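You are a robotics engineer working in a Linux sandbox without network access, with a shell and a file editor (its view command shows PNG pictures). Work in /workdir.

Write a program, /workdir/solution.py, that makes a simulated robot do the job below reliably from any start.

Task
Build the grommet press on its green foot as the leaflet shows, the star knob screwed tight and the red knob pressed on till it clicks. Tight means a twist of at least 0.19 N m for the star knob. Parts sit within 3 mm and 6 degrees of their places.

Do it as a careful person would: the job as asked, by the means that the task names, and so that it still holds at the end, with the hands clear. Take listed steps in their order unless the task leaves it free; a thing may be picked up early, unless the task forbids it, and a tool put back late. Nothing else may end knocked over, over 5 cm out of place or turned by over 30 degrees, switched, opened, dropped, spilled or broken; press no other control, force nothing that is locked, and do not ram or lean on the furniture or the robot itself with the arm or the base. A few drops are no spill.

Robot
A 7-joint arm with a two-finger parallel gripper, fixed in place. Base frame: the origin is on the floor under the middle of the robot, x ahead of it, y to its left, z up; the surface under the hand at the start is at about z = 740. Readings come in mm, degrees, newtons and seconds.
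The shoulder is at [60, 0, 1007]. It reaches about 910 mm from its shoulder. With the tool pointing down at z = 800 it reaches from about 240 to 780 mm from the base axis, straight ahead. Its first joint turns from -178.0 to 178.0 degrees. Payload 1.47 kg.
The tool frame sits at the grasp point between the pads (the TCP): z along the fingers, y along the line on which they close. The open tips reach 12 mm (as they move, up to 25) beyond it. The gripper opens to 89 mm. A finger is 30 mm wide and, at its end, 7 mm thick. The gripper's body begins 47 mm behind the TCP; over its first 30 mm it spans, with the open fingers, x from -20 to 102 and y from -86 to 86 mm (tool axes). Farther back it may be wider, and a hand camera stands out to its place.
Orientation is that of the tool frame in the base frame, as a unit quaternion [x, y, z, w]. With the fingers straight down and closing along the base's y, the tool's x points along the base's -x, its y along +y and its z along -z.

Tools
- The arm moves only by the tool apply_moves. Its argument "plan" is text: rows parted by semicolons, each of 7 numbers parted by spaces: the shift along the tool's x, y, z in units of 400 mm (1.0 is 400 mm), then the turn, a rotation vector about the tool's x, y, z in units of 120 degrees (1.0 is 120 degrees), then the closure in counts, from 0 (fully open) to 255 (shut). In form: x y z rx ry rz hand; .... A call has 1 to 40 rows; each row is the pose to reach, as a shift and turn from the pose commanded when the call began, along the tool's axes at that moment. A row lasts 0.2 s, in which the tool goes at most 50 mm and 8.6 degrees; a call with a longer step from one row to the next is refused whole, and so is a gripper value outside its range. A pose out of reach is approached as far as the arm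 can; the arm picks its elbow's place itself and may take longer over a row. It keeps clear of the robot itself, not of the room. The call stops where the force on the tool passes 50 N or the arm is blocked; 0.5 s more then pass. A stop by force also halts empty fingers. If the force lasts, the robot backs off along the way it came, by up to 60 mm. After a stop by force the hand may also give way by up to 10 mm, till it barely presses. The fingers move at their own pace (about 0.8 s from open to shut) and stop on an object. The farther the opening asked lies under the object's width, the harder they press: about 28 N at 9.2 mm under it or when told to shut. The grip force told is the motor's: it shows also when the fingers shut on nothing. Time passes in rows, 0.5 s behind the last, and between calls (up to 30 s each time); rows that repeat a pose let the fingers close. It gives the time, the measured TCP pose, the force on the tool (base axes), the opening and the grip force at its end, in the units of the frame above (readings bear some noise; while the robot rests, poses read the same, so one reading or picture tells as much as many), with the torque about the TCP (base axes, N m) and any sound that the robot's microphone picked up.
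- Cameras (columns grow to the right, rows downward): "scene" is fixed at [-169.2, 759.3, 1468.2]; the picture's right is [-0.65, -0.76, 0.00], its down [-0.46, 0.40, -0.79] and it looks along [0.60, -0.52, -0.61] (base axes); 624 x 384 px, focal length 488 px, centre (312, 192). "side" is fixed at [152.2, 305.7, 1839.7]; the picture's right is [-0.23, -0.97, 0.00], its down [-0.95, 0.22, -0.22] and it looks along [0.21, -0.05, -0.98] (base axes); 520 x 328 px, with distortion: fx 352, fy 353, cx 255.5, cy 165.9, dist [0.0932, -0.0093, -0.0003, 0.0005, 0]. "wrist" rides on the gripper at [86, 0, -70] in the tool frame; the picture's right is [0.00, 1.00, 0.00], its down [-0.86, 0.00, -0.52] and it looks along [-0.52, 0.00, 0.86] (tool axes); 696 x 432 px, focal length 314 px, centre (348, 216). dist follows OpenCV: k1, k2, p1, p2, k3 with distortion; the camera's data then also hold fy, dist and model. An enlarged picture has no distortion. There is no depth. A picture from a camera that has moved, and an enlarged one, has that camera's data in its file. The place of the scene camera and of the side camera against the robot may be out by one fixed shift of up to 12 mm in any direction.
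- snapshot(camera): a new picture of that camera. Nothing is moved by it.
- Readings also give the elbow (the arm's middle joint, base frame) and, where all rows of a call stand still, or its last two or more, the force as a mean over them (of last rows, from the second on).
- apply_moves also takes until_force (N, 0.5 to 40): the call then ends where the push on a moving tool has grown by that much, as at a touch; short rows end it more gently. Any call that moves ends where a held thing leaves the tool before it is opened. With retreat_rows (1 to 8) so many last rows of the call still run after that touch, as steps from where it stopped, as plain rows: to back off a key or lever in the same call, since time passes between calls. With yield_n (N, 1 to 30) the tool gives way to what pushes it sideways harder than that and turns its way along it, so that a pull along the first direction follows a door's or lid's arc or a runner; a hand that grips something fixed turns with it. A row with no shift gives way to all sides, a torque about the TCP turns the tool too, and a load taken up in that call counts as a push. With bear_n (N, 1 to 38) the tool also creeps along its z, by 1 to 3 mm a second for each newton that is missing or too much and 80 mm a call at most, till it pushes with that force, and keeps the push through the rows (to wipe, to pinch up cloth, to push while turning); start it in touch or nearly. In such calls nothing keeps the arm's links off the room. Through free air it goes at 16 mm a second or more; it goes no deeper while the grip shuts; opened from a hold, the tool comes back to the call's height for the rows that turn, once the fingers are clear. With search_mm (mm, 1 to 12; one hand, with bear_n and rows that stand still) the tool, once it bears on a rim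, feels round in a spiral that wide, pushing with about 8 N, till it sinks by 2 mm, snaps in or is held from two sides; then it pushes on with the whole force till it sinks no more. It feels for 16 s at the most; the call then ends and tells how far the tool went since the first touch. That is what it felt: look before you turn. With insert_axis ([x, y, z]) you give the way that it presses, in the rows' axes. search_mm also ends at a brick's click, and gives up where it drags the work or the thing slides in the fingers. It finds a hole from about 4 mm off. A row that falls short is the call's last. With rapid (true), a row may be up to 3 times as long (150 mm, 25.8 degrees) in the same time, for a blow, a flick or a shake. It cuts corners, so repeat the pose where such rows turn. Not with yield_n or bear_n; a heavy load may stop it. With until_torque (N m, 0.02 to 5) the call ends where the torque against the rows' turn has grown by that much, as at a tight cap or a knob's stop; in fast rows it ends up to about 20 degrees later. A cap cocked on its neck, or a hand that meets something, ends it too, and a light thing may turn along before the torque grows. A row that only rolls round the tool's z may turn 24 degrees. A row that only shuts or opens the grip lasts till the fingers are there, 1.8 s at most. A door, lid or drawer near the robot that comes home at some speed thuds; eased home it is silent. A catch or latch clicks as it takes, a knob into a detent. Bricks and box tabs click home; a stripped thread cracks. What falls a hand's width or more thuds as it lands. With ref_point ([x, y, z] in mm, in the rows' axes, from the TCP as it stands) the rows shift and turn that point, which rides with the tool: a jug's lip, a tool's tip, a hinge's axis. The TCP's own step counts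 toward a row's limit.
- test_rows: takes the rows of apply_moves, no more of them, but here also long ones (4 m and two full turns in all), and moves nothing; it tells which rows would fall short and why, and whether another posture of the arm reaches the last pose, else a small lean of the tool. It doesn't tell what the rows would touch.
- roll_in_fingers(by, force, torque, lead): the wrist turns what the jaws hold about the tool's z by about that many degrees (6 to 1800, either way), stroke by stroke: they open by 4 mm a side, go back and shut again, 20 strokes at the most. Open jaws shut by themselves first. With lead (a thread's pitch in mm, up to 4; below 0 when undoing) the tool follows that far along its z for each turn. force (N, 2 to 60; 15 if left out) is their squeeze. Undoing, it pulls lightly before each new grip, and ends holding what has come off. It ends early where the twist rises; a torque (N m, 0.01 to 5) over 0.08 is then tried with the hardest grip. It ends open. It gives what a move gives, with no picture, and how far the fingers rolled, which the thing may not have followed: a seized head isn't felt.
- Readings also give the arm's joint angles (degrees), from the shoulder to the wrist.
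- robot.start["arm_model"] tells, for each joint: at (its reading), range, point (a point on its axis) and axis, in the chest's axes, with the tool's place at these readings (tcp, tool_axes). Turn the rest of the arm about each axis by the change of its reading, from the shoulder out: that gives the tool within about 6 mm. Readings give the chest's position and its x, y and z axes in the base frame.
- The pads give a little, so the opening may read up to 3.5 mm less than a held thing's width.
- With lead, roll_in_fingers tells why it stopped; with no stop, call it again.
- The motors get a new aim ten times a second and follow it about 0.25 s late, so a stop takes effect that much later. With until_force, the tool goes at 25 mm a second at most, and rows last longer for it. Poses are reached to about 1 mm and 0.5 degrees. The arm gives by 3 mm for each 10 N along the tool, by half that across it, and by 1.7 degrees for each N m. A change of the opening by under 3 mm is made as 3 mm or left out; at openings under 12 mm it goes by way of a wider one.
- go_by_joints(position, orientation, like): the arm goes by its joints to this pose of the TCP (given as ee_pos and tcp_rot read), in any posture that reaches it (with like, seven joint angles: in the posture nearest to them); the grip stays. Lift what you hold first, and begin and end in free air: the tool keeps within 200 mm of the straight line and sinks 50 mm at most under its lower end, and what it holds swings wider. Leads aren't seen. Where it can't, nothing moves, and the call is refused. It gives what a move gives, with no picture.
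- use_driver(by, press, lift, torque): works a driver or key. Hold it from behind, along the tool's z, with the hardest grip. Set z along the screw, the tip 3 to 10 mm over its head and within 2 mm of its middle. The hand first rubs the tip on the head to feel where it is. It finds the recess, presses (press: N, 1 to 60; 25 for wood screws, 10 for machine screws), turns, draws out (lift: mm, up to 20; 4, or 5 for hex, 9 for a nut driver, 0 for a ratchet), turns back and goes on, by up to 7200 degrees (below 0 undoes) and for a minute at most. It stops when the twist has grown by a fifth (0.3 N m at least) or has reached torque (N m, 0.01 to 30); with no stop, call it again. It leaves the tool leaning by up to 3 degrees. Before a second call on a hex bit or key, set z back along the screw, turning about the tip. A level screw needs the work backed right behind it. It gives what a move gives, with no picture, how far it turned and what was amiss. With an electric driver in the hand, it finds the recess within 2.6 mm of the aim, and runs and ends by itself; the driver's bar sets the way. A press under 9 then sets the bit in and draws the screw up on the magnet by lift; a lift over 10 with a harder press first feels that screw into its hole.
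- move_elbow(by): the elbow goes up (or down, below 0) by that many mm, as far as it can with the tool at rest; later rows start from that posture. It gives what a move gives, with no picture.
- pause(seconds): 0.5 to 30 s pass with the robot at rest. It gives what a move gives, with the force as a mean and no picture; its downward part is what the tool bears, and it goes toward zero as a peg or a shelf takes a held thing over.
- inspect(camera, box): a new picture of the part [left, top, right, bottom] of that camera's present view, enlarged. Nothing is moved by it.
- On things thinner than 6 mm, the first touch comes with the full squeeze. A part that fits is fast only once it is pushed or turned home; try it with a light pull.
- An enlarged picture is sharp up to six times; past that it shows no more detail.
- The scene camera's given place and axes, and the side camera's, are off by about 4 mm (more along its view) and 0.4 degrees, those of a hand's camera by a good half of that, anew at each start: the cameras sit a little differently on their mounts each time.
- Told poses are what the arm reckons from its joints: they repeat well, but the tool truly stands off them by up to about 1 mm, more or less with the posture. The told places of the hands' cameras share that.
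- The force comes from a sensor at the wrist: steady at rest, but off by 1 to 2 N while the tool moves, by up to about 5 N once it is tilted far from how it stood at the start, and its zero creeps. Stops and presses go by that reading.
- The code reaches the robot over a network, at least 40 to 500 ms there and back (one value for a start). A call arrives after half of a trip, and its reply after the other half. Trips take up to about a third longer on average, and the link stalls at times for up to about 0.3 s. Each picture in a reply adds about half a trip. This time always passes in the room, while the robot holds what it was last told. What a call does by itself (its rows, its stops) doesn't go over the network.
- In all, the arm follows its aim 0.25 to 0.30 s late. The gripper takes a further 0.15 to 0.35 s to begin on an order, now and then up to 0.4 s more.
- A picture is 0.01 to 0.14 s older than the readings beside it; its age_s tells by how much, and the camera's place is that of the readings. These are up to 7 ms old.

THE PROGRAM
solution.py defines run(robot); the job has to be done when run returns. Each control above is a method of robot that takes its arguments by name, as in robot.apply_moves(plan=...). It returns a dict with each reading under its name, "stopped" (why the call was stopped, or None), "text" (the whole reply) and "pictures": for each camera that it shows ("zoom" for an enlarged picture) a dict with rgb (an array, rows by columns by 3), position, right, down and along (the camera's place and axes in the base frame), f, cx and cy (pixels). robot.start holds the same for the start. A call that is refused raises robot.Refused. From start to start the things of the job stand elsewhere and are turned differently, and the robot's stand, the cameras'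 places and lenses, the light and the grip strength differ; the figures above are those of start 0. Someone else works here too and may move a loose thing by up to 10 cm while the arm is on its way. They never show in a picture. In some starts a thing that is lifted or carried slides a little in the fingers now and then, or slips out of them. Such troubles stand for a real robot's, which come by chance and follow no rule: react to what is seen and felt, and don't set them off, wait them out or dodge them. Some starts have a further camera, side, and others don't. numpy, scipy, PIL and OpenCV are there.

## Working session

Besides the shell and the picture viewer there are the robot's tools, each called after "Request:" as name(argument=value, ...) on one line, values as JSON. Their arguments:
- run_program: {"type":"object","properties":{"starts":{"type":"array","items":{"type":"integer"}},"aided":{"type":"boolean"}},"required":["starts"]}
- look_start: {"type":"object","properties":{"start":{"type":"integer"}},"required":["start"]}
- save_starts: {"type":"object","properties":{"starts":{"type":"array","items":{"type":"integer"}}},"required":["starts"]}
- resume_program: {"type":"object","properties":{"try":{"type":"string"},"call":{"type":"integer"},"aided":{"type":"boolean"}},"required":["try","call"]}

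Start 0 reads:
clock: 0.0
ee_pos: [366.4, 138.1, 1078.5]
tcp_rot: [0.0, 1.0, 0.0, 0.0]
ft_force: [0.0, 0.0, 0.0]
wrist_torque: [0.0, 0.0, 0.0]
opening: 88.8
grip_force: 0.0
joint angles: [68.1, -34.3, -31.7, 124.1, -17.3, 86.1, -137.8]
elbow: [38.1, -129.1, 1274.1]
chest position: [-0.1, -0.1, 1007.0]
chest axes: [[1.0, 0.0004, 0.0], [-0.0004, 1.0, 0.0], [0.0, 0.0, 1.0]]
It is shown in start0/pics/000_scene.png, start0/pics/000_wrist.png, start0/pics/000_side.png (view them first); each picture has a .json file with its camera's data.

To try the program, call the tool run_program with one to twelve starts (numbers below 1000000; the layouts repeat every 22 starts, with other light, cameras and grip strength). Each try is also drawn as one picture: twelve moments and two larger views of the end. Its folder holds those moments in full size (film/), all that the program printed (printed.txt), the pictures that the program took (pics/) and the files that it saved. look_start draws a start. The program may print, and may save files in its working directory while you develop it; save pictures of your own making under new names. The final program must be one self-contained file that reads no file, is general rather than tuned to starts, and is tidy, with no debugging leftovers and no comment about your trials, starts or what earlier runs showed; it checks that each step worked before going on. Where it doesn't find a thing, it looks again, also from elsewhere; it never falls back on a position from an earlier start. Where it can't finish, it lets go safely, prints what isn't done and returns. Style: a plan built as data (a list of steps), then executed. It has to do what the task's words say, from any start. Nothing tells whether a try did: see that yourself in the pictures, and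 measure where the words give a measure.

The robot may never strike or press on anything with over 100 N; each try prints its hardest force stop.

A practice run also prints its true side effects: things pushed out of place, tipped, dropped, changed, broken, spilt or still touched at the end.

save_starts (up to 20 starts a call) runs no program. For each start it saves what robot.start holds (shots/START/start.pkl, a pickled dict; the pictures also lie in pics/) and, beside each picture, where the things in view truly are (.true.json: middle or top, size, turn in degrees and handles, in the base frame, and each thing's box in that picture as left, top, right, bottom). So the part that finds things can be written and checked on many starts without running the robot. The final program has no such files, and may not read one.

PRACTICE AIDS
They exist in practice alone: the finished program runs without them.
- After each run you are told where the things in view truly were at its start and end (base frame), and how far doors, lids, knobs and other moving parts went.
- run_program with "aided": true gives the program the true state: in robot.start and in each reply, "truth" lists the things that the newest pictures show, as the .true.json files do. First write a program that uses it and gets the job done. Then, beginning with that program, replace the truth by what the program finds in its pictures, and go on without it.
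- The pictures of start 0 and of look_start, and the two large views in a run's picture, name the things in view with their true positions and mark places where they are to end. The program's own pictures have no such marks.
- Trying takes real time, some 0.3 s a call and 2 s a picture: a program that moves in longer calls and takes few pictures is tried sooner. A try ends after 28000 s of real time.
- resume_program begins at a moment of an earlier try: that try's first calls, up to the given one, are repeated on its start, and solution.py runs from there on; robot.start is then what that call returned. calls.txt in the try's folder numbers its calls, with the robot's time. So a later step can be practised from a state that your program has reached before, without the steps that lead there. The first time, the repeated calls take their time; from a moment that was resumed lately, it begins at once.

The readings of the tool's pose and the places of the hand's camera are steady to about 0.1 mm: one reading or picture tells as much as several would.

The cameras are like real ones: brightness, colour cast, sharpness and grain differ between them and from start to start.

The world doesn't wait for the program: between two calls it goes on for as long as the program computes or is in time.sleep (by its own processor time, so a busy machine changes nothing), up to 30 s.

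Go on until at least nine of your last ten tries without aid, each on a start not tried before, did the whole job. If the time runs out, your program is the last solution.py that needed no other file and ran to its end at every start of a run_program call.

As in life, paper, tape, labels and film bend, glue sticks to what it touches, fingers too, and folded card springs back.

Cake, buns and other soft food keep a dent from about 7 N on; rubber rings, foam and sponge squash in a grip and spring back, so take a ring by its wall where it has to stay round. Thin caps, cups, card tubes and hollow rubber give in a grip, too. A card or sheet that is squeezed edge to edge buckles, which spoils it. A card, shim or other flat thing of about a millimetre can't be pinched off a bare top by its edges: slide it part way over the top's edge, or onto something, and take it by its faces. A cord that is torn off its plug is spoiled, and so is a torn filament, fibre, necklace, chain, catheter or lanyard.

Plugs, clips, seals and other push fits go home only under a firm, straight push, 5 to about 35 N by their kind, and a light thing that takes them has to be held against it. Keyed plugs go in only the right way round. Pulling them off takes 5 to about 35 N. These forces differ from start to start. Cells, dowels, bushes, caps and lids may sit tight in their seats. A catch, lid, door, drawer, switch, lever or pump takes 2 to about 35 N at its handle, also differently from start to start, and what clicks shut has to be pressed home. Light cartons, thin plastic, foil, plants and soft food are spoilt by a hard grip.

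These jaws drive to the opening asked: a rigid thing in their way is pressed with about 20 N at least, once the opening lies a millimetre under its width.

```bash
cd /workdir; ls -laR . | head -50; cat start0/pics/*.json; nproc; free -g; python3 -c "import cv2, scipy, numpy; print(cv2.__version__, scipy.__version__, numpy.__version__)"; python3 --version
```

```text
.:
total 16
drwxr-xr-x  4 agent agent 4096 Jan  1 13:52 .
drwxr-xr-x 22 root  root  4096 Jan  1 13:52 ..
drwxr-xr-x  2 agent agent 4096 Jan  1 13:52 pics
drwxr-xr-x  3 agent agent 4096 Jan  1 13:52 start0

./pics:
total 8
drwxr-xr-x 2 agent agent 4096 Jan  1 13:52 .
drwxr-xr-x 4 agent agent 4096 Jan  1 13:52 ..

./start0:
total 12
drwxr-xr-x 3 agent agent 4096 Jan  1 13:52 .
drwxr-xr-x 4 agent agent 4096 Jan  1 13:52 ..
drwxr-xr-x 2 agent agent 4096 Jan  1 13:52 pics

./start0/pics:
total 1012
drwxr-xr-x 2 agent agent   4096 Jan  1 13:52 .
drwxr-xr-x 3 agent agent   4096 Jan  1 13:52 ..
-rw-r--r-- 1 agent agent    198 Jan  1  1970 000_scene.json
-rw-r--r-- 1 agent agent 394867 Jan  1  1970 000_scene.png
-rw-r--r-- 1 agent agent    275 Jan  1  1970 000_side.json
-rw-r--r-- 1 agent agent 229073 Jan  1  1970 000_side.png
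-rw-r--r-- 1 agent agent    191 Jan  1  1970 000_wrist.json
-rw-r--r-- 1 agent agent 386448 Jan  1  1970 000_wrist.png
{"position": [-169.2, 759.3, 1468.2], "right": [-0.6521, -0.7581, 0.0], "down": [-0.4623, 0.3976, -0.7926], "along": [0.6009, -0.5169, -0.6098], "f": 487.7, "cx": 312.0, "cy": 192.0, "age_s": 0.111}{"position": [152.2, 305.7, 1839.7], "right": [-0.2267, -0.974, 0.0], "down": [-0.9503, 0.2212, -0.2192], "along": [0.2135, -0.0497, -0.9757], "f": 352.0, "cx": 255.5, "cy": 165.9, "fy": 353.0, "dist": [0.0932, -0.0093, -0.0003, 0.0005, 0], "model": "radial", "age_s": 0.107}{"position": [281.1, 138.2, 1149.0], "right": [0.0001, 1.0, 0.0002], "down": [0.8554, -0.0002, 0.518], "along": [0.518, 0.0002, -0.8554], "f": 314.2, "cx": 348.0, "cy": 216.0, "age_s": 0.084}2
               total        used        free      shared  buff/cache   available
Mem:               3           0           3           0           0           3
Swap:              0           0           0
4.12.0 1.16.1 2.3.5
Python 3.13.15
```

View /workdir/start0/pics/000_scene.png

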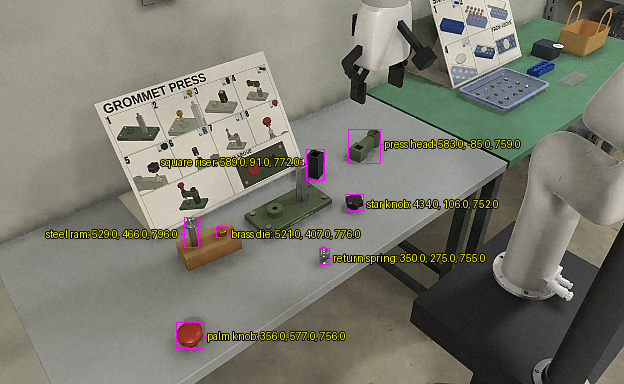

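View /workdir/start0/pics/000_wrist.png

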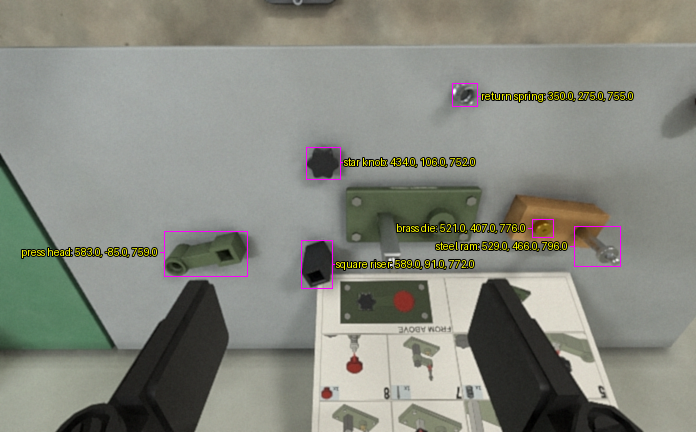

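View /workdir/start0/pics/000_side.png

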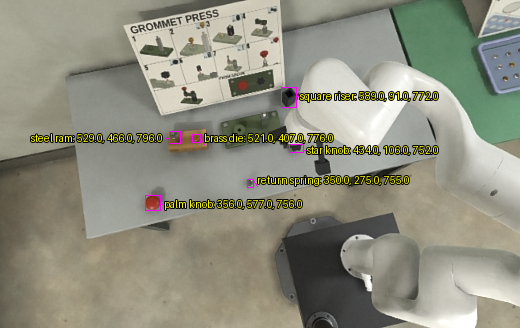

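Request:
save_starts(starts=[0,1,2,3,4,5,6,7,8,9,10,11])

```text
shots/0: start.pkl, pics/000_scene.true.json, pics/000_wrist.true.json, pics/000_side.true.json
shots/1: start.pkl, pics/000_scene.true.json, pics/000_wrist.true.json, pics/000_side.true.json
shots/2: start.pkl, pics/000_scene.true.json, pics/000_wrist.true.json, pics/000_side.true.json
shots/3: start.pkl, pics/000_scene.true.json, pics/000_wrist.true.json, pics/000_side.true.json
shots/4: start.pkl, pics/000_scene.true.json, pics/000_wrist.true.json, pics/000_side.true.json
shots/5: start.pkl, pics/000_scene.true.json, pics/000_wrist.true.json, pics/000_side.true.json
shots/6: start.pkl, pics/000_scene.true.json, pics/000_wrist.true.json, pics/000_side.true.json
shots/7: start.pkl, pics/000_scene.true.json, pics/000_wrist.true.json, pics/000_side.true.json
shots/8: start.pkl, pics/000_scene.true.json, pics/000_wrist.true.json, pics/000_side.true.json
shots/9: start.pkl, pics/000_scene.true.json, pics/000_wrist.true.json, pics/000_side.true.json
shots/10: start.pkl, pics/000_scene.true.json, pics/000_wrist.true.json, pics/000_side.true.json
shots/11: start.pkl, pics/000_scene.true.json, pics/000_wrist.true.json, pics/000_side.true.json
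```

```bash
cd /workdir; cat > solution.py <<'EOF'
import numpy as np, cv2
def run(robot):
    s = robot.start
    print({k:(v if k!='pictures' else list(v)) for k,v in s.items()})
    for i,box in enumerate([[90,45,310,235],[100,90,200,170],[180,60,280,140],[115,140,215,225],[200,110,300,200]]):
        r = robot.inspect(camera='scene', box=box)
        print(r['text'])
        p = r['pictures']['zoom']
        print({k:(v if k!='rgb' else v.shape) for k,v in p.items()})
EOF
```

```text
(no output)
```

Request:
run_program(starts=[0], aided=true)

```text
start 0: the program ran to its end; ended at 2 s after 5 calls; force stops 0; side effects: none; picture: runs/002_start0/film.png
truly, at the start (base frame, mm): brass die middle [521.0, 407.0, 776.0], turned -98.0 degrees; square riser middle [589.0, 91.0, 772.0], turned 113.0 degrees; press head middle [583.0, -85.0, 759.0], turned 104.0 degrees; return spring middle [350.0, 275.0, 755.0], turned -145.0 degrees; steel ram middle [529.0, 466.0, 796.0], turned -98.0 degrees; star knob middle [434.0, 106.0, 752.0], turned 88.0 degrees; palm knob middle [356.0, 577.0, 756.0], turned -90.0 degrees
truly, at the end (base frame, mm): brass die middle [521.0, 407.0, 776.0], turned -98.0 degrees; square riser middle [589.0, 91.0, 772.0], turned 113.0 degrees; press head middle [583.0, -85.0, 759.0], turned 104.0 degrees; return spring middle [350.0, 275.0, 755.0], turned -145.0 degrees; steel ram middle [529.0, 466.0, 796.0], turned -98.0 degrees; star knob middle [434.0, 106.0, 752.0], turned 88.0 degrees; palm knob middle [356.0, 577.0, 756.0], turned -90.0 degrees
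.0], 'size': [42.0, 36.0, 24.0], 'yaw': 88.0, 'tilt': 0, 'foot_top_z': [740.0, 764.0]}, {'name': 'palm knob', 'centre': [356.0, 577.0, 756.0], 'size': [44.0, 44.0, 33.0], 'yaw': -90.0, 'tilt': 0, 'foot_top_z': [740.0, 773.0]}], 'pictures': ['scene', 'wrist', 'side'], 'arm_model': {'at': [68.05, -34.25, -31.7, 124.12, -17.26, 86.12, -137.8], 'range': [[-175.0, 175.0], [-116.0, 118.0], [-175.0, 175.0], [-3.0, 181.0], [-175.0, 175.0], [-95.0, 178.0], [-175.0, 175.0]], 'point': [[60.0, 0.0, 0.0], [60.0, 0.0, 0.0], [-1.6, -153.0, 242.2], [37.7, -129.0, 267.3], [310.0, 86.8, 318.2], [310.0, 86.8, 318.2], [366.4, 137.9, 221.2]], 'axis': [[0.0, 0.0, 1.0], [-0.9275, 0.3737, 0.0], [-0.2104, -0.5221, 0.8265], [-0.6268, 0.7208, 0.2958], [0.7391, 0.6702, -0.0671], [-0.6718, 0.7408, -0.0002], [0.0005, 0.0002, -1.0]], 'slides': [False, False, False, False, False, False, False], 'tcp': [366.4, 137.9, 71.4], 'tool_axes': [[-1.0, 0.0, -0.0005], [0.0, 1.0, 0.0002], [0.0005, 0.0002, -1.0]]}}
2.02 times; it has an f, cx and cy of its own
{'position': array([-169.2,  759.3, 1468.2]), 'right': array([-0.6521, -0.7581,  0.    ]), 'down': array([-0.4623,  0.3976, -0.7926]), 'along': array([ 0.6009, -0.5169, -0.6098]), 'f': 985.7, 'cx': 538.4, 'cy': 297.1, 'age_s': 0.088, 'rgb': (384, 624, 3)}
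4.80 times; it has an f, cx and cy of its own
{'position': array([-169.2,  759.3, 1468.2]), 'right': array([-0.6521, -0.7581,  0.    ]), 'down': array([-0.4623,  0.3976, -0.7926]), 'along': array([ 0.6009, -0.5169, -0.6098]), 'f': 2340.9, 'cx': 1089.6, 'cy': 489.6, 'age_s': 0.11, 'rgb': (384, 624, 3)}
4.80 times; it has an f, cx and cy of its own
{'position': array([-169.2,  759.3, 1468.2]), 'right': array([-0.6521, -0.7581,  0.    ]), 'down': array([-0.4623,  0.3976, -0.7926]), 'along': array([ 0.6009, -0.5169, -0.6098]), 'f': 2340.9, 'cx': 705.6, 'cy': 633.6, 'age_s': 0.109, 'rgb': (384, 624, 3)}
4.52 times; it has an f, cx and cy of its own
{'position': array([-169.2,  759.3, 1468.2]), 'right': array([-0.6521, -0.7581,  0.    ]), 'down': array([-0.4623,  0.3976, -0.7926]), 'along': array([ 0.6009, -0.5169, -0.6098]), 'f': 2203.2, 'cx': 976.1, 'cy': 234.9, 'age_s': 0.085, 'rgb': (384, 624, 3)}
4.27 times; it has an f, cx and cy of its own
{'position': array([-169.2,  759.3, 1468.2]), 'right': array([-0.6521, -0.7581,  0.    ]), 'down': array([-0.4623,  0.3976, -0.7926]), 'along': array([ 0.6009, -0.5169, -0.6098]), 'f': 2080.8, 'cx': 576.5, 'cy': 349.9, 'age_s': 0.11, 'rgb': (384, 624, 3)}
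```

```bash
cd /workdir; ls -R runs/002_start0 | head -50; cat runs/002_start0/printed.txt | head -c 5000; echo; cat shots/0/pics/000_scene.true.json; ls shots/*/pics | head -40
```

```text
runs/002_start0:
calls.txt
film
film.png
pics
printed.txt
solution.py

runs/002_start0/film:
00_0s.png
01_0s.png
02_0s.png
03_0s.png
04_0s.png
05_0s.png
06_2s.png
07_2s.png
08_2s.png
09_2s.png
10_2s.png
11_2s.png

runs/002_start0/pics:
000_scene.json
000_scene.png
000_side.json
000_side.png
000_wrist.json
000_wrist.png
001_zoom.json
001_zoom.png
002_zoom.json
002_zoom.png
003_zoom.json
003_zoom.png
004_zoom.json
004_zoom.png
005_zoom.json
005_zoom.png
{'stopped': None, 'text': 'clock: 0.0\nee_pos: [366.4, 138.1, 1078.5]\ntcp_rot: [0.0, 1.0, 0.0, 0.0]\nft_force: [0.0, 0.0, 0.0]\nwrist_torque: [0.0, 0.0, 0.0]\nopening: 88.8\ngrip_force: 0.0\njoint angles: [68.1, -34.3, -31.7, 124.1, -17.3, 86.1, -137.8]\nelbow: [38.1, -129.1, 1274.1]\nchest position: [-0.1, -0.1, 1007.0]\nchest axes: [[1.0, 0.0004, 0.0], [-0.0004, 1.0, 0.0], [0.0, 0.0, 1.0]]', 'clock': 0.0, 'ee_pos': [366.4, 138.1, 1078.5], 'tcp_rot': [0.0, 1.0, 0.0, 0.0], 'ft_force': [0.0, 0.0, 0.0], 'wrist_torque': [0.0, 0.0, 0.0], 'opening': 88.8, 'grip_force': 0.0, 'joint angles': [68.1, -34.3, -31.7, 124.1, -17.3, 86.1, -137.8], 'elbow': [38.1, -129.1, 1274.1], 'chest position': [-0.1, -0.1, 1007.0], 'chest axes': [[1.0, 0.0004, 0.0], [-0.0004, 1.0, 0.0], [0.0, 0.0, 1.0]], 'truth': [{'name': 'brass die', 'centre': [521.0, 407.0, 776.0], 'size': [22.0, 22.0, 29.0], 'yaw': -98.0, 'tilt': 0, 'foot_top_z': [762.0, 791.0]}, {'name': 'square riser', 'centre': [589.0, 91.0, 772.0], 'size': [32.0, 32.0, 64.0], 'yaw': 113.0, 'tilt': 0, 'foot_top_z': [740.0, 804.0]}, {'name': 'press head', 'centre': [583.0, -85.0, 759.0], 'size': [116.0, 36.0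, 39.0], 'yaw': 104.0, 'tilt': 0, 'foot_top_z': [740.0, 779.0]}, {'name': 'return spring', 'centre': [350.0, 275.0, 755.0], 'size': [21.0, 20.0, 30.0], 'yaw': -145.0, 'tilt': 0, 'foot_top_z': [740.0, 770.0]}, {'name': 'steel ram', 'centre': [529.0, 466.0, 796.0], 'size': [24.0, 24.0, 102.0], 'yaw': -98.0, 'tilt': 0, 'foot_top_z': [745.0, 847.0]}, {'name': 'star knob', 'centre': [434.0, 106.0, 752.0], 'size': [42.0, 36.0, 24.0], 'yaw': 88.0, 'tilt': 0, 'foot_top_z': [740.0, 764.0]}, {'name': 'palm knob', 'centre': [356.0, 577.0, 756.0], 'size': [44.0, 44.0, 33.0], 'yaw': -90.0, 'tilt': 0, 'foot_top_z': [740.0, 773.0]}], 'pictures': ['scene', 'wrist', 'side'], 'arm_model': {'at': [68.05, -34.25, -31.7, 124.12, -17.26, 86.12, -137.8], 'range': [[-175.0, 175.0], [-116.0, 118.0], [-175.0, 175.0], [-3.0, 181.0], [-175.0, 175.0], [-95.0, 178.0], [-175.0, 175.0]], 'point': [[60.0, 0.0, 0.0], [60.0, 0.0, 0.0], [-1.6, -153.0, 242.2], [37.7, -129.0, 267.3], [310.0, 86.8, 318.2], [310.0, 86.8, 318.2], [366.4, 137.9, 221.2]], 'axis': [[0.0, 0.0, 1.0], [-0.9275, 0.3737, 0.0], [-0.2104, -0.5221, 0.8265], [-0.6268, 0.7208, 0.2958], [0.7391, 0.6702, -0.0671], [-0.6718, 0.7408, -0.0002], [0.0005, 0.0002, -1.0]], 'slides': [False, False, False, False, False, False, False], 'tcp': [366.4, 137.9, 71.4], 'tool_axes': [[-1.0, 0.0, -0.0005], [0.0, 1.0, 0.0002], [0.0005, 0.0002, -1.0]]}}
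2.02 times; it has an f, cx and cy of its own
{'position': array([-169.2,  759.3, 1468.2]), 'right': array([-0.6521, -0.7581,  0.    ]), 'down': array([-0.4623,  0.3976, -0.7926]), 'along': array([ 0.6009, -0.5169, -0.6098]), 'f': 985.7, 'cx': 538.4, 'cy': 297.1, 'age_s': 0.088, 'rgb': (384, 624, 3)}
4.80 times; it has an f, cx and cy of its own
{'position': array([-169.2,  759.3, 1468.2]), 'right': array([-0.6521, -0.7581,  0.    ]), 'down': array([-0.4623,  0.3976, -0.7926]), 'along': array([ 0.6009, -0.5169, -0.6098]), 'f': 2340.9, 'cx': 1089.6, 'cy': 489.6, 'age_s': 0.11, 'rgb': (384, 624, 3)}
4.80 times; it has an f, cx and cy of its own
{'position': array([-169.2,  759.3, 1468.2]), 'right': array([-0.6521, -0.7581,  0.    ]), 'down': array([-0.4623,  0.3976, -0.7926]), 'along': array([ 0.6009, -0.5169, -0.6098]), 'f': 2340.9, 'cx': 705.6, 'cy': 633.6, 'age_s': 0.109, 'rgb': (384, 624, 3)}
4.52 times; it has an f, cx and cy of its own
{'position': array([-169.2,  759.3, 1468.2]), 'right': array([-0.6521, -0.7581,  0.    ]), 'down': array([-0.4623,  0.3976, -0.7926]), 'along': array([ 0.6009, -0.5169, -0.6098]), 'f': 2203.2, 'cx': 976.1, 'cy': 234.9, 'age_s': 0.085, 'rgb': (384, 624, 3)}
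4.27 times; it has an f, cx and cy of its own
{'position': array([-169.2,  759.3, 1468.2]), 'right': array([-0.6521, -0.7581,  0.    ]), 'down': array([-0.4623,  0.3976, -0.7926]), 'along': array([ 0.6009, -0.5169, -0.6098]), 'f': 2080.8, 'cx': 576.5, 'cy': 349.9, 'age_s': 0.11, 'rgb': (384, 624, 3)}

{"time_s": 0.0, "things": [{"name": "brass die", "centre": [521.0, 407.0, 776.0], "size": [22.0, 22.0, 29.0], "yaw": -98.0, "tilt": 0, "foot_top_z": [762.0, 791.0], "box": [216, 226, 227, 237]}, {"name": "square riser", "centre": [589.0, 91.0, 772.0], "size": [32.0, 32.0, 64.0], "yaw": 113.0, "tilt": 0, "foot_top_z": [740.0, 804.0], "box": [306, 149, 324, 180]}, {"name": "press head", "centre": [583.0, -85.0, 759.0], "size": [116.0, 36.0, 39.0], "yaw": 104.0, "tilt": 0, "foot_top_z": [740.0, 779.0], "box": [348, 129, 380, 163]}, {"name": "return spring", "centre": [350.0, 275.0, 755.0], "size": [21.0, 20.0, 30.0], "yaw": -145.0, "tilt": 0, "foot_top_z": [740.0, 770.0], "box": [319, 248, 329, 264]}, {"name": "steel ram", "centre": [529.0, 466.0, 796.0], "size": [24.0, 24.0, 102.0], "yaw": -98.0, "tilt": 0, "foot_top_z": [745.0, 847.0], "box": [184, 217, 198, 247]}, {"name": "star knob", "centre": [434.0, 106.0, 752.0], "size": [42.0, 36.0, 24.0], "yaw": 88.0, "tilt": 0, "foot_top_z": [740.0, 764.0], "box": [345, 194, 363, 210]}, {"name": "palm knob", "centre": [356.0, 577.0, 756.0], "size": [44.0, 44.0, 33.0], "yaw": -90.0, "tilt": 0, "foot_top_z": [740.0, 773.0], "box": [176, 322, 203, 348]}]}shots/0/pics:
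000_scene.json
000_scene.png
000_scene.true.json
000_side.json
000_side.png
000_side.true.json
000_wrist.json
000_wrist.png
000_wrist.true.json

shots/1/pics:
000_scene.json
000_scene.png
000_scene.true.json
000_side.json
000_side.png
000_side.true.json
000_wrist.json
000_wrist.png
000_wrist.true.json

shots/10/pics:
000_scene.json
000_scene.png
000_scene.true.json
000_side.json
000_side.png
000_side.true.json
000_wrist.json
000_wrist.png
000_wrist.true.json

shots/11/pics:
000_scene.json
000_scene.png
000_scene.true.json
000_side.json
000_side.png
000_side.true.json
```

View /workdir/runs/002_start0/pics/001_zoom.png

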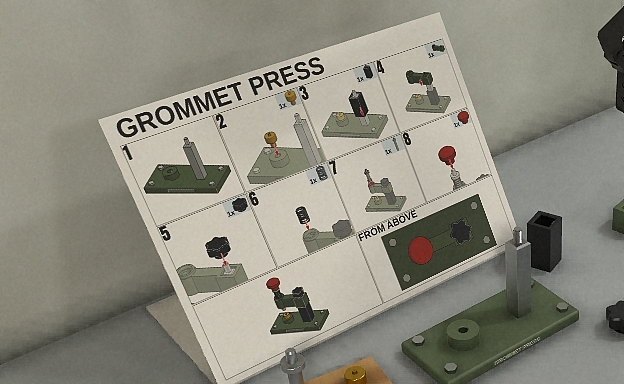

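```bash
cd /workdir; mkdir -p tmp; python3 -c "
import cv2, numpy as np
ims=[cv2.imread(f'runs/002_start0/pics/00{i}_zoom.png') for i in (2,3,4,5)]
m=np.vstack([np.hstack(ims[:2]),np.hstack(ims[2:])])
cv2.imwrite('tmp/a.png',cv2.resize(m,None,fx=1.4,fy=1.4,interpolation=cv2.INTER_CUBIC))
"
```

```text
(no output)
```

View /workdir/tmp/a.png

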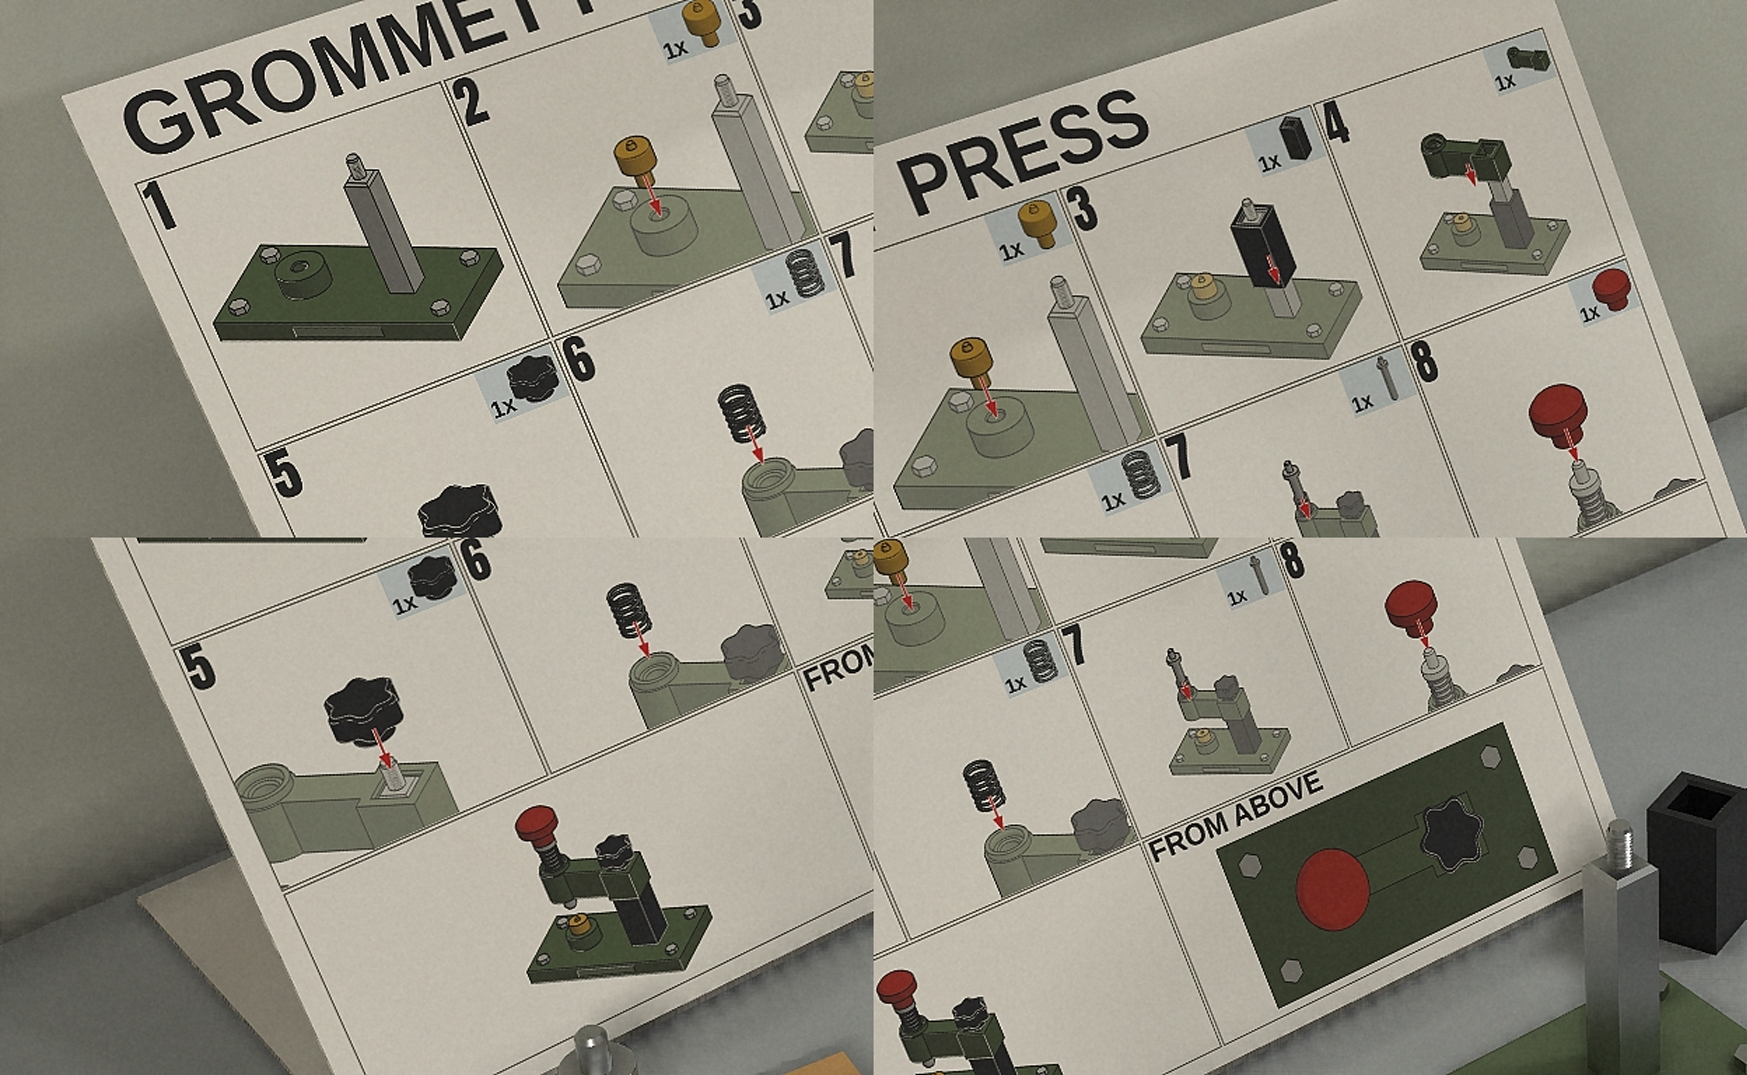

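```bash
cd /workdir; python3 -c "
import cv2, numpy as np, pickle, json
for cam in ('scene','wrist'):
    ims=[cv2.imread(f'shots/{i}/pics/000_{cam}.png') for i in range(12)]
    print([im.shape for im in ims])
    ims=[cv2.resize(im,(624,384)) for im in ims]
    m=np.vstack([np.hstack(ims[i:i+3]) for i in range(0,12,3)])
    cv2.imwrite(f'tmp/{cam}.png',m)
for i in range(12):
    s=pickle.load(open(f'shots/{i}/start.pkl','rb'))
    print(i,s['ee_pos'],s['tcp_rot'],s['joint angles'],s['chest position'],s['opening'],list(s['pictures']))
    for c,p in s['pictures'].items():
        print('   ',c,{k:(np.round(v,3).tolist() if k not in('rgb','model') else None) for k,v in p.items() if k not in ('rgb','right','down')})
    t={}
    for c in s['pictures']:
        for th in json.load(open(f'shots/{i}/pics/000_{c}.true.json'))['things']:
            t[th['name']]=th
    for n,th in t.items(): print('      ',n,th['centre'],th['size'],th['yaw'],th['tilt'],th['foot_top_z'])
"
```

```text
[(384, 624, 3), (384, 624, 3), (384, 624, 3), (384, 624, 3), (384, 624, 3), (384, 624, 3), (384, 624, 3), (384, 624, 3), (384, 624, 3), (384, 624, 3), (384, 624, 3), (384, 624, 3)]
[(432, 696, 3), (432, 696, 3), (432, 696, 3), (432, 696, 3), (432, 696, 3), (432, 696, 3), (432, 696, 3), (432, 696, 3), (432, 696, 3), (432, 696, 3), (432, 696, 3), (432, 696, 3)]
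0 [366.4, 138.1, 1078.5] [0.0, 1.0, 0.0, 0.0] [68.1, -34.3, -31.7, 124.1, -17.3, 86.1, -137.8] [-0.1, -0.1, 1007.0] 88.8 ['scene', 'wrist', 'side']
    scene {'position': [-169.2, 759.3, 1468.2], 'along': [0.601, -0.517, -0.61], 'f': 487.7, 'cx': 312.0, 'cy': 192.0, 'age_s': 0.111}
    wrist {'position': [281.1, 138.2, 1149.0], 'along': [0.518, 0.0, -0.855], 'f': 314.2, 'cx': 348.0, 'cy': 216.0, 'age_s': 0.084}
    side {'position': [152.2, 305.7, 1839.7], 'along': [0.214, -0.05, -0.976], 'f': 352.0, 'cx': 255.5, 'cy': 165.9, 'fy': 353.0, 'dist': [0.093, -0.009, -0.0, 0.0, 0.0], 'model': None, 'age_s': 0.107}
       brass die [521.0, 407.0, 776.0] [22.0, 22.0, 29.0] -98.0 0 [762.0, 791.0]
       square riser [589.0, 91.0, 772.0] [32.0, 32.0, 64.0] 113.0 0 [740.0, 804.0]
       press head [583.0, -85.0, 759.0] [116.0, 36.0, 39.0] 104.0 0 [740.0, 779.0]
       return spring [350.0, 275.0, 755.0] [21.0, 20.0, 30.0] -145.0 0 [740.0, 770.0]
       steel ram [529.0, 466.0, 796.0] [24.0, 24.0, 102.0] -98.0 0 [745.0, 847.0]
       star knob [434.0, 106.0, 752.0] [42.0, 36.0, 24.0] 88.0 0 [740.0, 764.0]
       palm knob [356.0, 577.0, 756.0] [44.0, 44.0, 33.0] -90.0 0 [740.0, 773.0]
1 [465.4, 99.0, 1129.0] [0.0, 1.0, 0.001, 0.0] [90.7, -26.7, -58.2, 100.7, -22.5, 93.8, -146.2] [0.0, -0.0, 1006.9] 88.9 ['scene', 'wrist', 'side']
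    scene {'position': [37.3, 830.4, 1926.6], 'along': [0.392, -0.435, -0.811], 'f': 527.5, 'cx': 312.0, 'cy': 192.0, 'age_s': 0.044}
    wrist {'position': [379.7, 99.4, 1199.7], 'along': [0.519, 0.001, -0.855], 'f': 314.2, 'cx': 348.0, 'cy': 216.0, 'age_s': 0.037}
    side {'position': [491.5, 183.5, 1821.9], 'along': [0.034, 0.127, -0.991], 'f': 376.2, 'cx': 255.5, 'cy': 165.9, 'fy': 377.3, 'dist': [0.093, -0.009, -0.0, 0.0, 0.0], 'model': None, 'age_s': 0.109}
       brass die [491.0, 333.0, 776.0] [22.0, 22.0, 29.0] -112.0 0 [762.0, 791.0]
       square riser [552.0, -25.0, 772.0] [32.0, 32.0, 64.0] 172.0 0 [740.0, 804.0]
       press head [657.0, 33.0, 759.0] [116.0, 36.0, 39.0] 6.0 0 [740.0, 779.0]
       return spring [669.0, 295.0, 755.0] [21.0, 20.0, 30.0] 41.0 0 [740.0, 770.0]
       steel ram [514.0, 388.0, 796.0] [24.0, 24.0, 102.0] -112.0 0 [745.0, 847.0]
       star knob [781.0, 20.0, 752.0] [42.0, 36.0, 24.0] -105.0 0 [740.0, 764.0]
       palm knob [578.0, 555.0, 756.0] [44.0, 44.0, 33.0] 17.0 0 [740.0, 773.0]
2 [378.9, -351.2, 1073.3] [0.0, 1.0, 0.001, 0.0] [-47.4, -0.9, -0.4, 100.5, 0.0, 80.4, 132.2] [0.0, -0.1, 1006.9] 88.7 ['scene', 'wrist', 'side']
    scene {'position': [751.8, 597.0, 1658.4], 'along': [-0.247, -0.697, -0.673], 'f': 527.5, 'cx': 312.0, 'cy': 192.0, 'age_s': 0.077}
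    wrist {'position': [293.8, -351.5, 1144.1], 'along': [0.517, 0.001, -0.856], 'f': 314.2, 'cx': 348.0, 'cy': 216.0, 'age_s': 0.025}
    side {'position': [292.9, -49.4, 1705.5], 'along': [0.198, -0.173, -0.965], 'f': 433.1, 'cx': 255.5, 'cy': 165.9, 'fy': 434.4, 'dist': [0.093, -0.009, -0.0, 0.0, 0.0], 'model': None, 'age_s': 0.111}
       brass die [612.0, -132.0, 776.0] [22.0, 22.0, 29.0] -110.0 0 [762.0, 791.0]
       square riser [294.0, -248.0, 772.0] [32.0, 32.0, 64.0] -59.0 0 [740.0, 804.0]
       press head [453.0, -375.0, 759.0] [116.0, 36.0, 39.0] 39.0 0 [740.0, 779.0]
       return spring [546.0, -17.0, 755.0] [21.0, 20.0, 30.0] 91.0 0 [740.0, 770.0]
       steel ram [633.0, -75.0, 796.0] [24.0, 24.0, 102.0] -110.0 0 [745.0, 847.0]
       star knob [269.0, -425.0, 752.0] [42.0, 36.0, 24.0] -74.0 0 [740.0, 764.0]
       palm knob [589.0, -230.0, 757.0] [44.0, 44.0, 33.0] -171.0 2 [739.0, 774.0]
       leaflet [658.0, -373.0, 873.0] [420.0, 193.0, 265.0] -135.0 0 [740.0, 1005.0]Traceback (most recent call last):
  File "<string>", line 18, in <module>
    for n,th in t.items(): print('      ',n,th['centre'],th['size'],th['yaw'],th['tilt'],th['foot_top_z'])
                                                         ~~^^^^^^^^
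KeyError: 'size'
```

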